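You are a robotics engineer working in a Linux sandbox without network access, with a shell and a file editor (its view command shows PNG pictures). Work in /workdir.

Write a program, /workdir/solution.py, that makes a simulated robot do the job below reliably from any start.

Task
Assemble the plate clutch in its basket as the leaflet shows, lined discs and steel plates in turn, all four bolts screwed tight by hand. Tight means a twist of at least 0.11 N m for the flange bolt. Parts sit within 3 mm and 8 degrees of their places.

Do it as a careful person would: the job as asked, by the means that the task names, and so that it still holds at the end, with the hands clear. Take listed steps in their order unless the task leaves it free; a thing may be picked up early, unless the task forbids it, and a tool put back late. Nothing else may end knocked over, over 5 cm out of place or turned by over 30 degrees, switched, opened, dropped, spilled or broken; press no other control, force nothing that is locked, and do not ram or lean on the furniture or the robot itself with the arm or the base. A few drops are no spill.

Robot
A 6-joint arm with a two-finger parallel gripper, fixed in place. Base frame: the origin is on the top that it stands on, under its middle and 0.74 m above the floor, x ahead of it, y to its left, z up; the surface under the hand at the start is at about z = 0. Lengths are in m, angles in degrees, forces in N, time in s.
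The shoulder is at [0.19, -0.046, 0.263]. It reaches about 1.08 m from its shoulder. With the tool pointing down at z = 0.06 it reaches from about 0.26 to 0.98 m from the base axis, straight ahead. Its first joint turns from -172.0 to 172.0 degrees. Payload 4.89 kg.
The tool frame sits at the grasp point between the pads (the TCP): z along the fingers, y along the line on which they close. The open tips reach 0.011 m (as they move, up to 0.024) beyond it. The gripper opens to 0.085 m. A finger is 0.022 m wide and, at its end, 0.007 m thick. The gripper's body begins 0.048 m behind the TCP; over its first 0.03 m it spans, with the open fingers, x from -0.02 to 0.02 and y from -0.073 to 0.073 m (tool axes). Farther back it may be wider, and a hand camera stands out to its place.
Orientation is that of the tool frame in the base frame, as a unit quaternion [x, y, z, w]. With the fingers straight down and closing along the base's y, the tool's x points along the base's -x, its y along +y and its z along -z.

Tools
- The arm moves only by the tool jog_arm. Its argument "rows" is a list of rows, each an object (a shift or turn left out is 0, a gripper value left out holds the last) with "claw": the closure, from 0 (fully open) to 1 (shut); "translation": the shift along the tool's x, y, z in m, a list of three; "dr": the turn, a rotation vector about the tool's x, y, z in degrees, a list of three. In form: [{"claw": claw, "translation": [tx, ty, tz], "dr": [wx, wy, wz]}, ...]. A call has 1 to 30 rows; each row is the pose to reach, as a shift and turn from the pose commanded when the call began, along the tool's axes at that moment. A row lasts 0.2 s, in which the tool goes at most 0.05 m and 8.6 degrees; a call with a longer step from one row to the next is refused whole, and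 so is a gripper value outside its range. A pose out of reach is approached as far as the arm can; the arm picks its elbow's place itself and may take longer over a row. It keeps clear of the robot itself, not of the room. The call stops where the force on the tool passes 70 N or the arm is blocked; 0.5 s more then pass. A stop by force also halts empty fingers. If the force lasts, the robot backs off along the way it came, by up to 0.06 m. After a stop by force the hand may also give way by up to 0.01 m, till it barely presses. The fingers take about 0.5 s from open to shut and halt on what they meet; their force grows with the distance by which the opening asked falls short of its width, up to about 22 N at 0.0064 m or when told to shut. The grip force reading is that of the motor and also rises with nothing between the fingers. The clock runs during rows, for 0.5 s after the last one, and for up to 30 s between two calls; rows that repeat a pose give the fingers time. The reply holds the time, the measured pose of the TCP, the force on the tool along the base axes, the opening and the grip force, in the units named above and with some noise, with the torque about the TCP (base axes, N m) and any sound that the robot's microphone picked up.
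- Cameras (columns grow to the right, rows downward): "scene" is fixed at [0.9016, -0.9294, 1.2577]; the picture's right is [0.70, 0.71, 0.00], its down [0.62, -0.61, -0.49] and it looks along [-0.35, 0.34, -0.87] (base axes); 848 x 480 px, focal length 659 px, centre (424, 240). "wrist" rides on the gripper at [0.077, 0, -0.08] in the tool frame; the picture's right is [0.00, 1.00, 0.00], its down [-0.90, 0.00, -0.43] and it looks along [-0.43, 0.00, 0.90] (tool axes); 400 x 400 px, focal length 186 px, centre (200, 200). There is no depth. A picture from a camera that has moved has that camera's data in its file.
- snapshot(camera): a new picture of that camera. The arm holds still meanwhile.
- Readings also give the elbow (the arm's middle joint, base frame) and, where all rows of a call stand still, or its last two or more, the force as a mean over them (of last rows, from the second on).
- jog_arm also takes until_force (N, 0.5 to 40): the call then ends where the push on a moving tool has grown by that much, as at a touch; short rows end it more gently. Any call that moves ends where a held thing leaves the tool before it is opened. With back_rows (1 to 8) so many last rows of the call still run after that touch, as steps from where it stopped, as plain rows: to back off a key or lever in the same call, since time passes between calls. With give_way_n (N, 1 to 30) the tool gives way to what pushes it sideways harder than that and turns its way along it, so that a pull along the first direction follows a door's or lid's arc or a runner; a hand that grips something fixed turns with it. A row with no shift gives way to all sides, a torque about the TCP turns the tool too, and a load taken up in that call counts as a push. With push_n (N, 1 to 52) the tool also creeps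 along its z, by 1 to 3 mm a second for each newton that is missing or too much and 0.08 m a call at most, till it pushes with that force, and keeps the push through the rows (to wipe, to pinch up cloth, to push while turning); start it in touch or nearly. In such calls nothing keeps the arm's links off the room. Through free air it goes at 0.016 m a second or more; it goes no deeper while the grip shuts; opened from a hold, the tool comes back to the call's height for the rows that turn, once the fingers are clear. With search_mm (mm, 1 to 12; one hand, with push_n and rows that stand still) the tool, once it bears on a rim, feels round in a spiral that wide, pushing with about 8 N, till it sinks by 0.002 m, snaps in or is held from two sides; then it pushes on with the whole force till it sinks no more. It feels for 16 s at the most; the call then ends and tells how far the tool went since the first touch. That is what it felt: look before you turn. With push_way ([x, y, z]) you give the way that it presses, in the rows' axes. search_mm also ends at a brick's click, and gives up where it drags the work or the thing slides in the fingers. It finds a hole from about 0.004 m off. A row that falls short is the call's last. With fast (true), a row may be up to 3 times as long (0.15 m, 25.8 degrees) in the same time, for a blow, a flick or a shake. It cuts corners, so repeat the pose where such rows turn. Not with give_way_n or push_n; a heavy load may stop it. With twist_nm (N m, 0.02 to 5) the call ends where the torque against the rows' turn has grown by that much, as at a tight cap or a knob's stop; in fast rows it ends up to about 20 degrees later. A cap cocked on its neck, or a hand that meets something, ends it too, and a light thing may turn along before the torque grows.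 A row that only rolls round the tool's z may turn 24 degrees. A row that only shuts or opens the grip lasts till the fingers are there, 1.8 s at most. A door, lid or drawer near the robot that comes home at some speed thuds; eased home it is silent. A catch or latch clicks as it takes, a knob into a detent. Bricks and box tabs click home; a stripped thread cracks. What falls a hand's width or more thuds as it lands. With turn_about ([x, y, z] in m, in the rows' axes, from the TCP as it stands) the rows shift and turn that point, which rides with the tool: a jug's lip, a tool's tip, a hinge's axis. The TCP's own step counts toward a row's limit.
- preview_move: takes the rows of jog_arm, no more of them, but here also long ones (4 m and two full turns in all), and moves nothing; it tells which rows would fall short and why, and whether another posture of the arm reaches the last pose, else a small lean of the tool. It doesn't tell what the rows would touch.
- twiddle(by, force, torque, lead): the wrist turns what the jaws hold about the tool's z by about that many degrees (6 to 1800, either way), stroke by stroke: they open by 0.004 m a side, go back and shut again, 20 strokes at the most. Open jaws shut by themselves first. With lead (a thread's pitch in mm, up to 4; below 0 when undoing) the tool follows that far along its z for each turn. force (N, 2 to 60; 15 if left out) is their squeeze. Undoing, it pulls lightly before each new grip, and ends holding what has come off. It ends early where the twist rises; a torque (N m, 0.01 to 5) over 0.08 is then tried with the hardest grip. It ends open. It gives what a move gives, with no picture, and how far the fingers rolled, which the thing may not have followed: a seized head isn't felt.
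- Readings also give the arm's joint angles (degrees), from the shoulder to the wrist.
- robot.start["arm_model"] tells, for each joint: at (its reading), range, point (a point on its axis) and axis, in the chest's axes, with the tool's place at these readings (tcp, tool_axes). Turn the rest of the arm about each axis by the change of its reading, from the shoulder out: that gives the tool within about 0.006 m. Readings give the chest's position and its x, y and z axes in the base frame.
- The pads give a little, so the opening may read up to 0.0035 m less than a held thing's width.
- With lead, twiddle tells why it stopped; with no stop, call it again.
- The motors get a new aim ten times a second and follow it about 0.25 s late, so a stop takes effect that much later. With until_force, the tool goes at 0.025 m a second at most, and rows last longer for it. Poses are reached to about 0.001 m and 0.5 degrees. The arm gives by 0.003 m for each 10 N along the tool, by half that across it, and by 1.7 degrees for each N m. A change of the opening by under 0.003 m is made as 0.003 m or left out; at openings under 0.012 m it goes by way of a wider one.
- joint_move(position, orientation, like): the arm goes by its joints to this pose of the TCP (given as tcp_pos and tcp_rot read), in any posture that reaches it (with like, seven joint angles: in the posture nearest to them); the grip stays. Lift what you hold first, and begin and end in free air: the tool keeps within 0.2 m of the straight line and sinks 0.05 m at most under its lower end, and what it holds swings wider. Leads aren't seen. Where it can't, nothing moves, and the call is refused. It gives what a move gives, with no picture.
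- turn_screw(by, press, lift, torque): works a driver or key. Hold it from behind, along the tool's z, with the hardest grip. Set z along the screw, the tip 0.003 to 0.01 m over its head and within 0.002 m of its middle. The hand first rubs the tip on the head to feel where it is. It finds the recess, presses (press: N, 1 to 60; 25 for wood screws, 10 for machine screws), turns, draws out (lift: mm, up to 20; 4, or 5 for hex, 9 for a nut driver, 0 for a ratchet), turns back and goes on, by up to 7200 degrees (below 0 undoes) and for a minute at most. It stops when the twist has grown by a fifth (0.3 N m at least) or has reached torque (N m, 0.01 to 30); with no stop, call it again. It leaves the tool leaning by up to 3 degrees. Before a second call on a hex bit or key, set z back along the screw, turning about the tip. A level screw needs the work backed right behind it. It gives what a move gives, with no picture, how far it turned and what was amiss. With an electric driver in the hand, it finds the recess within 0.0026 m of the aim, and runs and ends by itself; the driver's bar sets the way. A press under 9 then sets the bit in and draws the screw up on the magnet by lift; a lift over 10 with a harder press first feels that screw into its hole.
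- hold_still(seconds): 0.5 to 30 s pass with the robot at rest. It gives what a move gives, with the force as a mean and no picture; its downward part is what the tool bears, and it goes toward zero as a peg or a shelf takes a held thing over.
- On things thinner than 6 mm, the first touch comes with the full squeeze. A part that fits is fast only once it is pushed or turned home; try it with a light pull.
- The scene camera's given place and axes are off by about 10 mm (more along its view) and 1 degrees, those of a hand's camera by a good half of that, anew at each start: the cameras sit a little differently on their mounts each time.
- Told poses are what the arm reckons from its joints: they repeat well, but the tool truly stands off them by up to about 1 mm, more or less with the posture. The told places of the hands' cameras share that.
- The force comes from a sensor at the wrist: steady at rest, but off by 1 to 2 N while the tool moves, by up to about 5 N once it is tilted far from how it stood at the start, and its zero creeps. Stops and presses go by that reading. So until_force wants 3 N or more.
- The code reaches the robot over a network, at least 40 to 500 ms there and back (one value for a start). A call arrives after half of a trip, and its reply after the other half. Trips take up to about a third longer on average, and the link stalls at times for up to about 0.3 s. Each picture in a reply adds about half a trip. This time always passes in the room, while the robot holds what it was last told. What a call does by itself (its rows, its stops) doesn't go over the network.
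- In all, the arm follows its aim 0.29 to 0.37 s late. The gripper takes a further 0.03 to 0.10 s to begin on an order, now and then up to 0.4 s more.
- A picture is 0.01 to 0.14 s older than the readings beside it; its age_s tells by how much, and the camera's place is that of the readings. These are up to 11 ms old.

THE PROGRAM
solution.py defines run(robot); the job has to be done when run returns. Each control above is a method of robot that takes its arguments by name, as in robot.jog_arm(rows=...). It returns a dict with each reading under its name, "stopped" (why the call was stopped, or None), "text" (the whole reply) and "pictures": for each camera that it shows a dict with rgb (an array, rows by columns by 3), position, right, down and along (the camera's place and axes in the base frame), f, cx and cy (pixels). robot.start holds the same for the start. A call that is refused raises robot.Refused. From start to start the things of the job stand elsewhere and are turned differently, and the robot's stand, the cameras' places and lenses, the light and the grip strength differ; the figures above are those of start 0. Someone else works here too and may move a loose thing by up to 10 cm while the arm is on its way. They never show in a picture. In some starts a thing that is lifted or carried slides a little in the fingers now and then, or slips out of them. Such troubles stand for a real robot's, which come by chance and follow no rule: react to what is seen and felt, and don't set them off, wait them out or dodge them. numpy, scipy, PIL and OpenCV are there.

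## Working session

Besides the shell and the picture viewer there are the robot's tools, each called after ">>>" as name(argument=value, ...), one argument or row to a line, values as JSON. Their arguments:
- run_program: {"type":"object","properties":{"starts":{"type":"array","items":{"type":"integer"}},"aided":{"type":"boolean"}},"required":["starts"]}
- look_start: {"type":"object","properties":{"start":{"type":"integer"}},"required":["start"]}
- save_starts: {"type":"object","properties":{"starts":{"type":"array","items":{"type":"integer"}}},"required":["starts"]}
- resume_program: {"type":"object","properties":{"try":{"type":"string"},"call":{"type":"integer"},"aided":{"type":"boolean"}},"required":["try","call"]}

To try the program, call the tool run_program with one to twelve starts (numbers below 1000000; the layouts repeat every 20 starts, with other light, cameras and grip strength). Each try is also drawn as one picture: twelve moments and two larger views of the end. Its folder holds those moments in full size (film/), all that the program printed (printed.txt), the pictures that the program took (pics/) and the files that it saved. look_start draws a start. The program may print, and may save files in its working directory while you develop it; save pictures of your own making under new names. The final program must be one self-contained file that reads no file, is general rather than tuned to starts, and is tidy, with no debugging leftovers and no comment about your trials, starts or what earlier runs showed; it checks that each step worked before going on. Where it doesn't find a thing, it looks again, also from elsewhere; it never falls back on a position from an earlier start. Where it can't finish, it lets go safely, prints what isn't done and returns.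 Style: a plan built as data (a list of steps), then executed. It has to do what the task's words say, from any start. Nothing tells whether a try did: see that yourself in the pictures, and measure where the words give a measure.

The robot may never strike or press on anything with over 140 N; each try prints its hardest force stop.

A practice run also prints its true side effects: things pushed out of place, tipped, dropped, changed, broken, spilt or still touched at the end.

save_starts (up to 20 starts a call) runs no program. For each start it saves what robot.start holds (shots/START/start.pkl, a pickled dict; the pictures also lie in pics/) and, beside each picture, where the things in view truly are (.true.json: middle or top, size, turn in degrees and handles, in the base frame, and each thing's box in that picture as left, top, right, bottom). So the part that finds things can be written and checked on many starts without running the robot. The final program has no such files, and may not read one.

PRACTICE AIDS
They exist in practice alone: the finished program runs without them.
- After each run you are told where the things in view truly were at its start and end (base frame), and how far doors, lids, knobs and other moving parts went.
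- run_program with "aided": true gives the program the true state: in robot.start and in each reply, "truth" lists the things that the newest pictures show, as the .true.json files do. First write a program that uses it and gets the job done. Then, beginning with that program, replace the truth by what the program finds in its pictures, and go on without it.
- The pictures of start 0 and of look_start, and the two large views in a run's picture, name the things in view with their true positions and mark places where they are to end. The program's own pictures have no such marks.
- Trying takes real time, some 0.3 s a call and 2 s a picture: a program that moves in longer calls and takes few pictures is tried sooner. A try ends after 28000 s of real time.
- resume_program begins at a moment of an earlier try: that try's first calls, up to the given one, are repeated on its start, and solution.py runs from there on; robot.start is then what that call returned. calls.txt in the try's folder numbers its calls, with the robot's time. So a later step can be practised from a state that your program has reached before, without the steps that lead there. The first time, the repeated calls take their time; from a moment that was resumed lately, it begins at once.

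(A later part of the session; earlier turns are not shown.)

View /workdir/dev/m258.png

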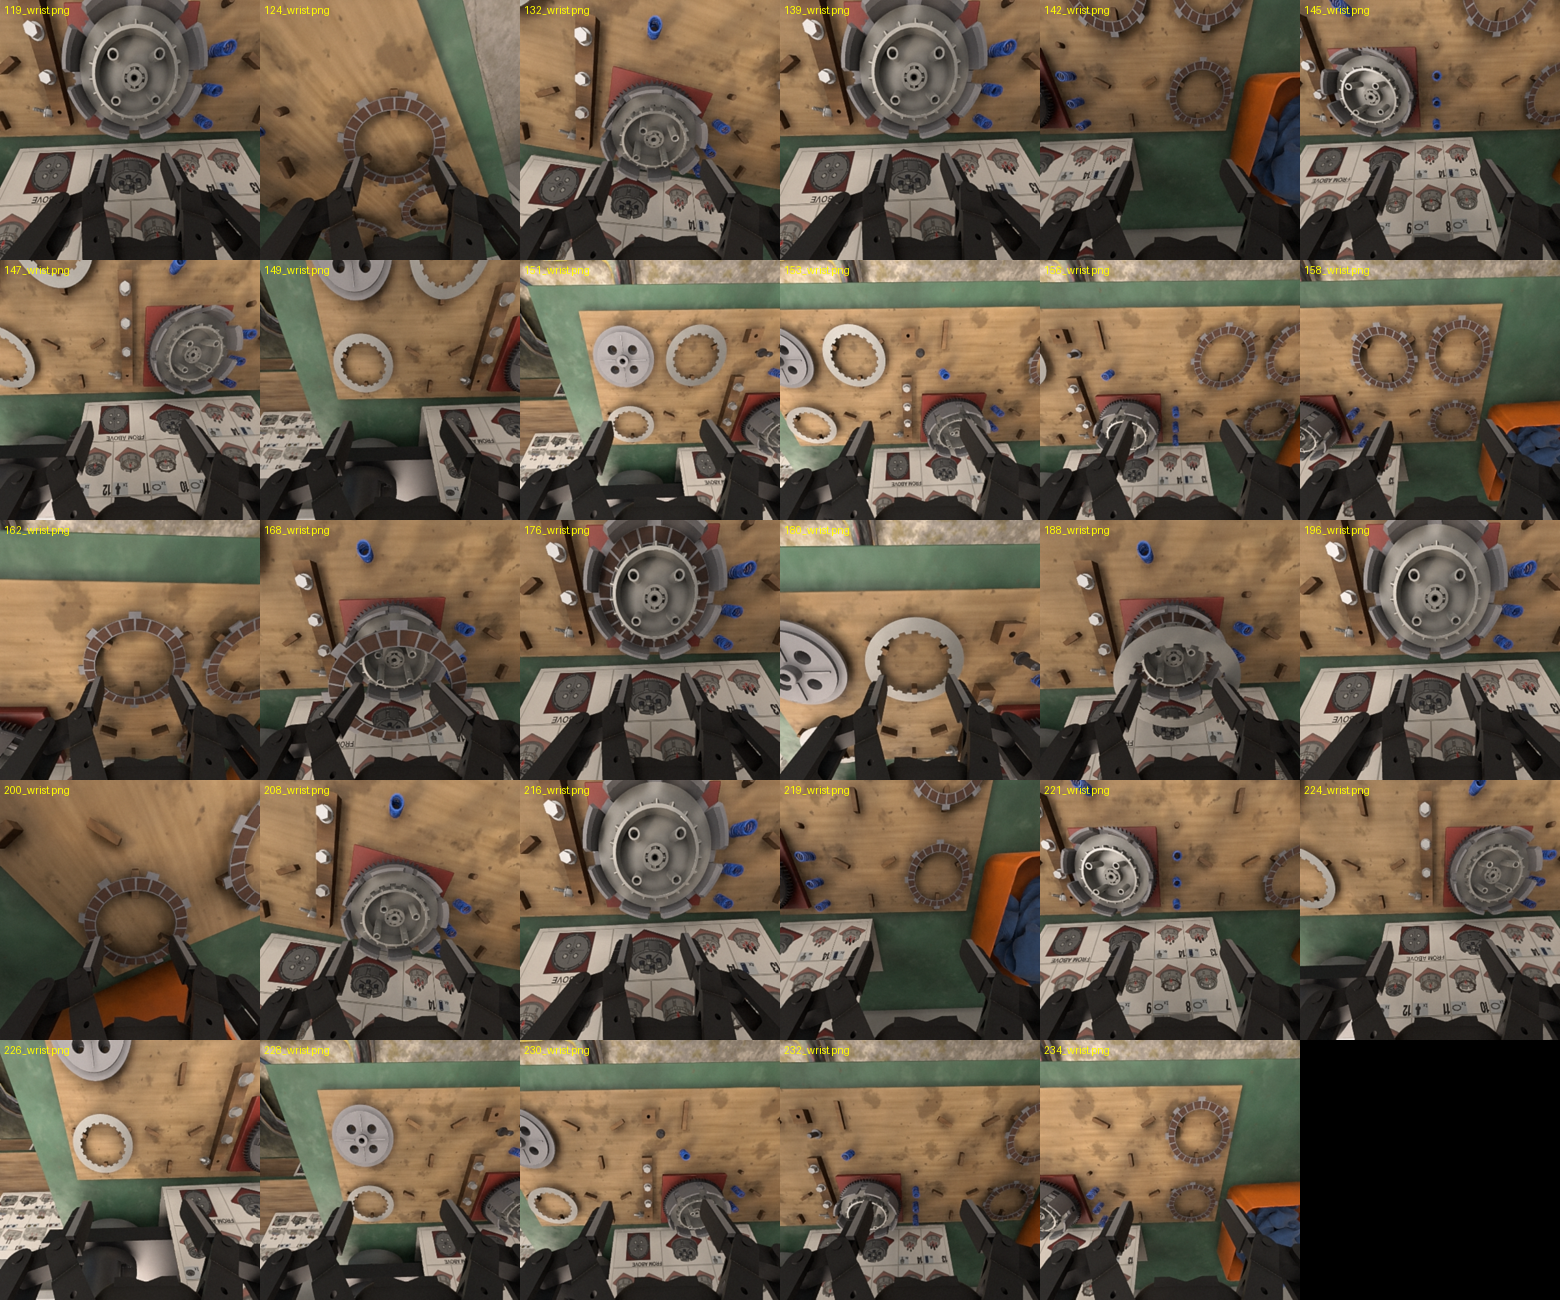

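>>> run_program(
  starts=[241,244,246,247,248,249,252,255,257,259],
  aided=false,
)

```text
start 241: the program ran to its end; ended at 1170 s after 612 calls; force stops 0; side effects: none; picture: runs/059_start241/film.png
truly, at the start (base frame, m): centre washer middle [0.497, -0.38, 0.021], turned 90.0 degrees; splined centre middle [0.467, -0.485, 0.032], turned 90.0 degrees; lined disc middle [0.287, -0.626, 0.026], turned 90.0 degrees; toothed steel plate middle [0.287, -0.204, 0.025], turned 90.0 degrees; lined disc middle [0.287, -0.77, 0.026], turned 90.0 degrees; toothed steel plate middle [0.287, -0.06, 0.025], turned 90.0 degrees; lined disc middle [0.457, -0.626, 0.026], turned 90.0 degrees; toothed steel plate middle [0.457, -0.204, 0.025], turned 90.0 degrees; lined disc middle [0.457, -0.77, 0.026], turned 90.0 degrees; push piece middle [0.445, -0.341, 0.03], turned 142.0 degrees; spring cover middle [0.457, -0.06, 0.027], turned 90.0 degrees; blue spring middle [0.374, -0.525, 0.027], turned 90.0 degrees; blue spring middle [0.316, -0.534, 0.027], turned -163.0 degrees; blue spring middle [0.278, -0.525, 0.027], turned 90.0 degrees; blue spring middle [0.238, -0.537, 0.027], turned 143.0 degrees; flange bolt middle [0.399, -0.343, 0.022], turned -62.0 degrees
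truly, at the end (base frame, m): lined disc middle [0.296, -0.415, 0.067], turned 44.0 degrees; push piece middle [0.296, -0.415, 0.073], turned 144.0 degrees; spring cover middle [0.296, -0.415, 0.073], turned 89.0 degrees; flange bolt middle [0.276, -0.433, 0.088], turned -36.0 degrees; flange bolt middle [0.315, -0.396, 0.088], turned 65.0 degrees; flange bolt middle [0.277, -0.395, 0.088], turned 95.0 degrees; flange bolt middle [0.314, -0.434, 0.088], turned -55.0 degrees; basket on its holder middle [0.296, -0.415, 0.046], turned 90.0 degrees; plate clutch leaflet middle [0.049, -0.483, 0.133], turned 93.0 degrees; plate clutch board middle [0.371, -0.415, 0.014], turned 90.0 degrees
A bolt is tightened with 0.23 N m.
A bolt is tightened with 0.20 N m.
A bolt is tightened with 0.19 N m.
A bolt is tightened with 0.18 N m.
The clutch is assembled.

start 244: the program ran to its end; ended at 780 s after 428 calls; force stops 0; side effects: none; picture: runs/059_start244/film.png
truly, at the start (base frame, m): centre washer middle [0.547, -0.38, 0.021], turned 90.0 degrees; splined centre middle [0.517, -0.485, 0.032], turned 90.0 degrees; lined disc middle [0.337, -0.626, 0.026], turned 90.0 degrees; toothed steel plate middle [0.337, -0.204, 0.025], turned 90.0 degrees; lined disc middle [0.337, -0.77, 0.026], turned 90.0 degrees; toothed steel plate middle [0.337, -0.06, 0.025], turned 90.0 degrees; lined disc middle [0.507, -0.626, 0.026], turned 90.0 degrees; toothed steel plate middle [0.507, -0.204, 0.025], turned 90.0 degrees; lined disc middle [0.507, -0.77, 0.026], turned 90.0 degrees; push piece middle [0.511, -0.319, 0.03], turned -9.0 degrees; spring cover middle [0.507, -0.06, 0.027], turned 90.0 degrees; blue spring middle [0.498, -0.355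, 0.027], turned 22.0 degrees; blue spring middle [0.376, -0.525, 0.027], turned 90.0 degrees; blue spring middle [0.34, -0.533, 0.027], turned 122.0 degrees; blue spring middle [0.258, -0.52, 0.027], turned -27.0 degrees; flange bolt middle [0.444, -0.305, 0.026], turned 90.0 degrees
truly, at the end (base frame, m): splined centre middle [0.347, -0.415, 0.068], turned 90.0 degrees; lined disc middle [0.347, -0.415, 0.063], turned 135.0 degrees; toothed steel plate middle [0.347, -0.416, 0.071], turned -54.0 degrees; toothed steel plate middle [0.347, -0.415, 0.06], turned 90.0 degrees; lined disc middle [0.347, -0.415, 0.074], turned 0.0 degrees; push piece middle [0.511, -0.319, 0.03], turned -9.0 degrees; spring cover middle [0.507, -0.06, 0.027], turned 90.0 degrees; blue spring middle [0.498, -0.355, 0.027], turned 22.0 degrees; blue spring middle [0.376, -0.525, 0.027], turned 90.0 degrees; blue spring middle [0.34, -0.533, 0.027], turned 122.0 degrees; blue spring middle [0.258, -0.52, 0.027], turned -27.0 degrees; flange bolt middle [0.444, -0.305, 0.026], turned 90.0 degrees; flange bolt middle [0.396, -0.305, 0.026], turned 90.0 degrees; flange bolt middle [0.348, -0.305, 0.026], turned 90.0 degrees; flange bolt middle [0.3, -0.305, 0.026], turned 90.0 degrees; plate clutch leaflet middle [0.107, -0.489, 0.133], turned 91.0 degrees
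lined disc 4: the lined disc is not to be seen on the fingers
Not done: lined disc 4, push piece, spring cover, spring 1, spring 2, spring 3, spring 4, flange bolt 1, flange bolt 2, flange bolt 3, flange bolt 4

start 246: the program ran to its end; ended at 1118 s after 610 calls; force stops 0; side effects: none; picture: runs/059_start246/film.png
truly, at the start (base frame, m): centre washer middle [0.497, -0.38, 0.021], turned 90.0 degrees; splined centre middle [0.467, -0.485, 0.032], turned 90.0 degrees; lined disc middle [0.287, -0.626, 0.026], turned 90.0 degrees; toothed steel plate middle [0.287, -0.204, 0.025], turned 90.0 degrees; lined disc middle [0.287, -0.77, 0.026], turned 90.0 degrees; toothed steel plate middle [0.287, -0.06, 0.025], turned 90.0 degrees; lined disc middle [0.457, -0.626, 0.026], turned 90.0 degrees; toothed steel plate middle [0.457, -0.204, 0.025], turned 90.0 degrees; lined disc middle [0.457, -0.77, 0.026], turned 90.0 degrees; push piece middle [0.44, -0.332, 0.03], turned 60.0 degrees; spring cover middle [0.521, 0.005, 0.027], turned 91.0 degrees; blue spring middle [0.374, -0.525, 0.027], turned 90.0 degrees; blue spring middle [0.322, -0.538, 0.027], turned -71.0 degrees; blue spring middle [0.278, -0.525, 0.027], turned 90.0 degrees; blue spring middle [0.23, -0.525, 0.027], turned 90.0 degrees; flange bolt middle [0.439, -0.395, 0.022], turned -118.0 degrees
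truly, at the end (base frame, m): lined disc middle [0.296, -0.415, 0.067], turned 44.0 degrees; push piece middle [0.296, -0.416, 0.073], turned 60.0 degrees; spring cover middle [0.296, -0.416, 0.073], turned 92.0 degrees; blue spring middle [0.313, -0.395, 0.075], turned 124.0 degrees; blue spring middle [0.278, -0.436, 0.075], turned -2.0 degrees; blue spring middle [0.276, -0.398, 0.075], turned 35.0 degrees; blue spring middle [0.315, -0.434, 0.075], turned 73.0 degrees; flange bolt middle [0.315, -0.434, 0.088], turned -113.0 degrees; flange bolt middle [0.277, -0.435, 0.088], turned -80.0 degrees; flange bolt middle [0.276, -0.397, 0.088], turned 108.0 degrees; flange bolt middle [0.314, -0.395, 0.088], turned 59.0 degrees; basket on its holder middle [0.296, -0.415, 0.046], turned 90.0 degrees; plate clutch leaflet middle [0.041, -0.459, 0.133], turned 89.0 degrees; plate clutch board middle [0.371, -0.415, 0.014], turned 90.0 degrees
spring 2: the spring is not where it was seen
A bolt is tightened with 0.21 N m.
A bolt is tightened with 0.21 N m.
A bolt is tightened with 0.20 N m.
A bolt is tightened with 0.21 N m.
The clutch is assembled.

start 247: the program ran to its end; ended at 1069 s after 512 calls; force stops 0; side effects: none; picture: runs/059_start247/film.png
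truly, at the start (base frame, m): centre washer middle [0.547, -0.38, 0.021], turned 90.0 degrees; splined centre middle [0.517, -0.485, 0.032], turned 90.0 degrees; lined disc middle [0.337, -0.626, 0.026], turned 90.0 degrees; toothed steel plate middle [0.337, -0.204, 0.025], turned 90.0 degrees; lined disc middle [0.337, -0.77, 0.026], turned 90.0 degrees; toothed steel plate middle [0.337, -0.06, 0.025], turned 90.0 degrees; lined disc middle [0.507, -0.626, 0.026], turned 90.0 degrees; toothed steel plate middle [0.507, -0.204, 0.025], turned 90.0 degrees; lined disc middle [0.507, -0.77, 0.026], turned 90.0 degrees; push piece middle [0.464, -0.354, 0.03], turned -92.0 degrees; spring cover middle [0.507, -0.06, 0.027], turned 90.0 degrees; blue spring middle [0.424, -0.525, 0.027], turned 90.0 degrees; blue spring middle [0.376, -0.525, 0.027], turned 90.0 degrees; blue spring middle [0.318, -0.512, 0.027], turned 11.0 degrees; blue spring middle [0.253, -0.519, 0.027], turned 92.0 degrees; flange bolt middle [0.444, -0.305, 0.026], turned 90.0 degrees
truly, at the end (base frame, m): lined disc middle [0.347, -0.415, 0.067], turned 44.0 degrees; push piece middle [0.347, -0.416, 0.073], turned -92.0 degrees; spring cover middle [0.347, -0.416, 0.073], turned 89.0 degrees; flange bolt middle [0.366, -0.435, 0.088], turned 49.0 degrees; flange bolt middle [0.328, -0.434, 0.088], turned 54.0 degrees; flange bolt middle [0.328, -0.396, 0.088], turned 60.0 degrees; flange bolt middle [0.367, -0.397, 0.088], turned 53.0 degrees; plate clutch leaflet middle [0.104, -0.473, 0.133], turned 98.0 degrees; basket on its holder middle [0.347, -0.415, 0.046], turned 90.0 degrees; plate clutch board middle [0.422, -0.415, 0.014], turned 90.0 degrees
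A bolt is tightened with 0.28 N m.
A bolt is tightened with 0.30 N m.
A bolt is tightened with 0.28 N m.
A bolt is tightened with 0.29 N m.
The clutch is assembled.

start 248: the program ran to its end; ended at 1112 s after 615 calls; force stops 0; side effects: none; picture: runs/059_start248/film.png
truly, at the start (base frame, m): centre washer middle [0.547, -0.38, 0.021], turned 90.0 degrees; splined centre middle [0.547, -0.478, 0.032], turned 180.0 degrees; lined disc middle [0.337, -0.626, 0.026], turned 90.0 degrees; toothed steel plate middle [0.337, -0.204, 0.025], turned 90.0 degrees; lined disc middle [0.337, -0.77, 0.026], turned 90.0 degrees; toothed steel plate middle [0.337, -0.06, 0.025], turned 90.0 degrees; lined disc middle [0.507, -0.626, 0.026], turned 90.0 degrees; toothed steel plate middle [0.507, -0.204, 0.025], turned 90.0 degrees; lined disc middle [0.507, -0.77, 0.026], turned 90.0 degrees; push piece middle [0.585, -0.331, 0.03], turned 62.0 degrees; spring cover middle [0.507, -0.06, 0.027], turned 90.0 degrees; blue spring middle [0.424, -0.525, 0.027], turned 90.0 degrees; blue spring middle [0.476, -0.35, 0.027], turned -51.0 degrees; blue spring middle [0.328, -0.525, 0.027], turned 90.0 degrees; blue spring middle [0.28, -0.525, 0.027], turned 90.0 degrees; flange bolt middle [0.458, -0.392, 0.022], turned 74.0 degrees
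truly, at the end (base frame, m): lined disc middle [0.346, -0.415, 0.067], turned 45.0 degrees; push piece middle [0.346, -0.415, 0.073], turned 61.0 degrees; spring cover middle [0.346, -0.415, 0.073], turned 90.0 degrees; flange bolt middle [0.326, -0.434, 0.088], turned -62.0 degrees; flange bolt middle [0.327, -0.395, 0.088], turned 51.0 degrees; flange bolt middle [0.365, -0.434, 0.088], turned -99.0 degrees; flange bolt middle [0.365, -0.396, 0.088], turned -25.0 degrees; plate clutch leaflet middle [0.112, -0.502, 0.133], turned 91.0 degrees; basket on its holder middle [0.346, -0.415, 0.046], turned 90.0 degrees; plate clutch board middle [0.421, -0.415, 0.014], turned 90.0 degrees
A bolt is tightened with 0.28 N m.
A bolt is tightened with 0.31 N m.
A bolt is tightened with 0.33 N m.
A bolt is tightened with 0.32 N m.
The clutch is assembled.

start 249: the program ran to its end; ended at 1228 s after 698 calls; force stops 0; side effects: none; picture: runs/059_start249/film.png
truly, at the start (base frame, m): centre washer middle [0.497, -0.38, 0.021], turned 90.0 degrees; splined centre middle [0.467, -0.485, 0.032], turned 90.0 degrees; lined disc middle [0.287, -0.626, 0.026], turned 90.0 degrees; toothed steel plate middle [0.287, -0.204, 0.025], turned 90.0 degrees; lined disc middle [0.287, -0.77, 0.026], turned 90.0 degrees; toothed steel plate middle [0.287, -0.06, 0.025], turned 90.0 degrees; lined disc middle [0.457, -0.626, 0.026], turned 90.0 degrees; toothed steel plate middle [0.457, -0.204, 0.025], turned 90.0 degrees; lined disc middle [0.457, -0.77, 0.026], turned 90.0 degrees; push piece middle [0.401, -0.344, 0.03], turned -86.0 degrees; spring cover middle [0.457, -0.06, 0.027], turned 90.0 degrees; blue spring middle [0.374, -0.525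, 0.027], turned 90.0 degrees; blue spring middle [0.326, -0.525, 0.027], turned 90.0 degrees; blue spring middle [0.278, -0.525, 0.027], turned 90.0 degrees; blue spring middle [0.23, -0.525, 0.027], turned 90.0 degrees; flange bolt middle [0.419, -0.391, 0.022], turned 6.0 degrees
truly, at the end (base frame, m): lined disc middle [0.296, -0.415, 0.067], turned 90.0 degrees; push piece middle [0.296, -0.415, 0.073], turned -85.0 degrees; spring cover middle [0.296, -0.415, 0.073], turned 90.0 degrees; flange bolt middle [0.277, -0.434, 0.088], turned -128.0 degrees; flange bolt middle [0.315, -0.396, 0.088], turned 47.0 degrees; flange bolt middle [0.277, -0.396, 0.088], turned 77.0 degrees; flange bolt middle [0.315, -0.434, 0.088], turned -15.0 degrees; plate clutch leaflet middle [0.047, -0.471, 0.133], turned 90.0 degrees; basket on its holder middle [0.296, -0.415, 0.046], turned 90.0 degrees; plate clutch board middle [0.372, -0.415, 0.014], turned 90.0 degrees
A bolt is tightened with 0.37 N m.
A bolt is tightened with 0.38 N m.
A bolt is tightened with 0.32 N m.
flange bolt 4: the part slipped out of the fingers
flange bolt 4: the bolt is not in its post
A bolt is tightened with 0.35 N m.
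The clutch is assembled.

start 252: the program ran to its end; ended at 1155 s after 617 calls; force stops 0; side effects: none; picture: runs/059_start252/film.png
truly, at the start (base frame, m): centre washer middle [0.497, -0.38, 0.021], turned 90.0 degrees; splined centre middle [0.467, -0.485, 0.032], turned 90.0 degrees; lined disc middle [0.287, -0.626, 0.026], turned 90.0 degrees; toothed steel plate middle [0.287, -0.204, 0.025], turned 90.0 degrees; lined disc middle [0.287, -0.77, 0.026], turned 90.0 degrees; toothed steel plate middle [0.287, -0.06, 0.025], turned 90.0 degrees; lined disc middle [0.457, -0.626, 0.026], turned 90.0 degrees; toothed steel plate middle [0.457, -0.204, 0.025], turned 90.0 degrees; lined disc middle [0.457, -0.77, 0.026], turned 90.0 degrees; push piece middle [0.491, -0.338, 0.03], turned -14.0 degrees; spring cover middle [0.457, -0.06, 0.027], turned 90.0 degrees; blue spring middle [0.43, -0.349, 0.027], turned 92.0 degrees; blue spring middle [0.373, -0.526, 0.027], turned -123.0 degrees; blue spring middle [0.278, -0.525, 0.027], turned 90.0 degrees; blue spring middle [0.23, -0.525, 0.027], turned 90.0 degrees; flange bolt middle [0.41, -0.398, 0.022], turned 124.0 degrees
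truly, at the end (base frame, m): lined disc middle [0.296, -0.416, 0.067], turned 45.0 degrees; push piece middle [0.295, -0.416, 0.073], turned 78.0 degrees; spring cover middle [0.295, -0.416, 0.073], turned 89.0 degrees; flange bolt middle [0.314, -0.435, 0.088], turned -121.0 degrees; flange bolt middle [0.276, -0.435, 0.088], turned 60.0 degrees; flange bolt middle [0.276, -0.396, 0.088], turned 103.0 degrees; flange bolt middle [0.314, -0.397, 0.088], turned 57.0 degrees; plate clutch leaflet middle [0.044, -0.46, 0.133], turned 93.0 degrees; basket on its holder middle [0.295, -0.415, 0.046], turned 90.0 degrees; plate clutch board middle [0.371, -0.415, 0.014], turned 90.0 degrees
steel plate 3: the part slipped out of the fingers
A bolt is tightened with 0.24 N m.
A bolt is tightened with 0.24 N m.
A bolt is tightened with 0.25 N m.
A bolt is tightened with 0.23 N m.
The clutch is assembled.

start 255: the program ran to its end; ended at 1608 s after 997 calls; force stops 0; side effects: none; picture: runs/059_start255/film.png
truly, at the start (base frame, m): centre washer middle [0.547, -0.33, 0.021], turned 90.0 degrees; splined centre middle [0.517, -0.435, 0.032], turned 90.0 degrees; lined disc middle [0.337, -0.576, 0.026], turned 90.0 degrees; toothed steel plate middle [0.337, -0.154, 0.025], turned 90.0 degrees; lined disc middle [0.337, -0.72, 0.026], turned 90.0 degrees; toothed steel plate middle [0.337, -0.01, 0.025], turned 90.0 degrees; lined disc middle [0.507, -0.576, 0.026], turned 90.0 degrees; toothed steel plate middle [0.507, -0.154, 0.025], turned 90.0 degrees; lined disc middle [0.507, -0.72, 0.026], turned 90.0 degrees; push piece middle [0.506, -0.263, 0.03], turned 173.0 degrees; spring cover middle [0.507, -0.01, 0.027], turned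 90.0 degrees; blue spring middle [0.409, -0.467, 0.027], turned -117.0 degrees; blue spring middle [0.376, -0.475, 0.027], turned 90.0 degrees; blue spring middle [0.256, -0.471, 0.027], turned 150.0 degrees; blue spring middle [0.294, -0.474, 0.027], turned 10.0 degrees; flange bolt middle [0.447, -0.284, 0.022], turned -141.0 degrees
truly, at the end (base frame, m): splined centre middle [0.347, -0.366, 0.068], turned 90.0 degrees; lined disc middle [0.347, -0.366, 0.067], turned 90.0 degrees; push piece middle [0.346, -0.366, 0.073], turned 171.0 degrees; spring cover middle [0.347, -0.367, 0.073], turned 90.0 degrees; blue spring middle [0.365, -0.386, 0.075], turned 119.0 degrees; flange bolt middle [0.437, -0.284, 0.022], turned -93.0 degrees; flange bolt middle [0.366, -0.347, 0.088], turned 66.0 degrees; flange bolt middle [0.327, -0.347, 0.088], turned 47.0 degrees; flange bolt middle [0.327, -0.385, 0.088], turned 65.0 degrees; basket on its holder middle [0.347, -0.366, 0.046], turned 90.0 degrees; plate clutch leaflet middle [0.102, -0.456, 0.133], turned 85.0 degrees; plate clutch board middle [0.422, -0.365, 0.014], turned 90.0 degrees
A bolt is tightened with 0.18 N m.
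A bolt is tightened with 0.18 N m.
A bolt is tightened with 0.20 N m.
flange bolt 4: the fingers do not hold the flange bolt
flange bolt 4: the fingers do not hold the flange bolt
flange bolt 4: the fingers do not hold the flange bolt
flange bolt 4: the fingers do not hold the flange bolt
flange bolt 4: the fingers met something on the way to the flange bolt
flange bolt 4: the fingers met something on the way to the flange bolt
flange bolt 4: the fingers met something on the way to the flange bolt
flange bolt 4: the fingers met something on the way to the flange bolt
flange bolt 4: the fingers do not hold the flange bolt
flange bolt 4: the fingers do not hold the flange bolt
flange bolt 4: the fingers met something on the way to the flange bolt
flange bolt 4: the fingers do not hold the flange bolt
flange bolt 4: the fingers do not hold the flange bolt
flange bolt 4: the fingers do not hold the flange bolt
flange bolt 4: the fingers met something on the way to the flange bolt
Not done: flange bolt 4

start 257: the program ran to its end; ended at 956 s after 554 calls; force stops 0; side effects: none; picture: runs/059_start257/film.png
truly, at the start (base frame, m): centre washer middle [0.447, -0.38, 0.021], turned 90.0 degrees; splined centre middle [0.437, -0.475, 0.032], turned -3.0 degrees; lined disc middle [0.237, -0.626, 0.026], turned 90.0 degrees; toothed steel plate middle [0.237, -0.204, 0.025], turned 90.0 degrees; lined disc middle [0.237, -0.77, 0.026], turned 90.0 degrees; toothed steel plate middle [0.237, -0.06, 0.025], turned 90.0 degrees; lined disc middle [0.407, -0.626, 0.026], turned 90.0 degrees; toothed steel plate middle [0.407, -0.204, 0.025], turned 90.0 degrees; lined disc middle [0.407, -0.77, 0.026], turned 90.0 degrees; push piece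 middle [0.38, -0.355, 0.03], turned -70.0 degrees; spring cover middle [0.407, -0.06, 0.027], turned 90.0 degrees; blue spring middle [0.324, -0.525, 0.027], turned 90.0 degrees; blue spring middle [0.276, -0.525, 0.027], turned 90.0 degrees; blue spring middle [0.161, -0.532, 0.027], turned -24.0 degrees; blue spring middle [0.344, -0.426, 0.027], turned -80.0 degrees; flange bolt middle [0.344, -0.305, 0.026], turned 90.0 degrees
truly, at the end (base frame, m): lined disc middle [0.246, -0.415, 0.067], turned 44.0 degrees; push piece middle [0.246, -0.415, 0.073], turned 105.0 degrees; spring cover middle [0.246, -0.415, 0.073], turned 86.0 degrees; flange bolt middle [0.264, -0.435, 0.088], turned 17.0 degrees; flange bolt middle [0.266, -0.397, 0.088], turned 51.0 degrees; flange bolt middle [0.228, -0.395, 0.088], turned 90.0 degrees; flange bolt middle [0.226, -0.433, 0.088], turned 52.0 degrees; basket on its holder middle [0.246, -0.415, 0.046], turned 90.0 degrees; plate clutch leaflet middle [-0.004, -0.495, 0.133], turned 88.0 degrees; plate clutch board middle [0.321, -0.415, 0.014], turned 90.0 degrees
A bolt is tightened with 0.32 N m.
A bolt is tightened with 0.35 N m.
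A bolt is tightened with 0.34 N m.
A bolt is tightened with 0.32 N m.
The clutch is assembled.

start 259: the program ran to its end; ended at 1106 s after 570 calls; force stops 0; side effects: none; picture: runs/059_start259/film.png
truly, at the start (base frame, m): centre washer middle [0.447, -0.38, 0.021], turned 90.0 degrees; splined centre middle [0.417, -0.485, 0.032], turned 90.0 degrees; lined disc middle [0.237, -0.626, 0.026], turned 90.0 degrees; toothed steel plate middle [0.237, -0.204, 0.025], turned 90.0 degrees; lined disc middle [0.237, -0.77, 0.026], turned 90.0 degrees; toothed steel plate middle [0.237, -0.06, 0.025], turned 90.0 degrees; lined disc middle [0.407, -0.626, 0.026], turned 90.0 degrees; toothed steel plate middle [0.407, -0.204, 0.025], turned 90.0 degrees; lined disc middle [0.407, -0.77, 0.026], turned 90.0 degrees; push piece middle [0.398, -0.307, 0.03], turned -110.0 degrees; spring cover middle [0.407, -0.06, 0.027], turned 90.0 degrees; blue spring middle [0.324, -0.525, 0.027], turned 90.0 degrees; blue spring middle [0.377, -0.343, 0.027], turned 147.0 degrees; blue spring middle [0.287, -0.519, 0.027], turned 32.0 degrees; blue spring middle [0.18, -0.525, 0.027], turned 90.0 degrees; flange bolt middle [0.373, -0.396, 0.022], turned 100.0 degrees
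truly, at the end (base frame, m): lined disc middle [0.246, -0.415, 0.067], turned 90.0 degrees; push piece middle [0.246, -0.416, 0.073], turned -109.0 degrees; spring cover middle [0.246, -0.416, 0.073], turned 90.0 degrees; flange bolt middle [0.226, -0.434, 0.088], turned -145.0 degrees; flange bolt middle [0.264, -0.435, 0.088], turned 42.0 degrees; flange bolt middle [0.227, -0.396, 0.088], turned -1.0 degrees; flange bolt middle [0.265, -0.397, 0.088], turned 44.0 degrees; basket on its holder middle [0.246, -0.415, 0.046], turned 90.0 degrees; plate clutch leaflet middle [-0.002, -0.5, 0.133], turned 79.0 degrees; plate clutch board middle [0.321, -0.415, 0.014], turned 90.0 degrees
A bolt is tightened with 0.42 N m.
A bolt is tightened with 0.38 N m.
A bolt is tightened with 0.42 N m.
A bolt is tightened with 0.39 N m.
The clutch is assembled.
```

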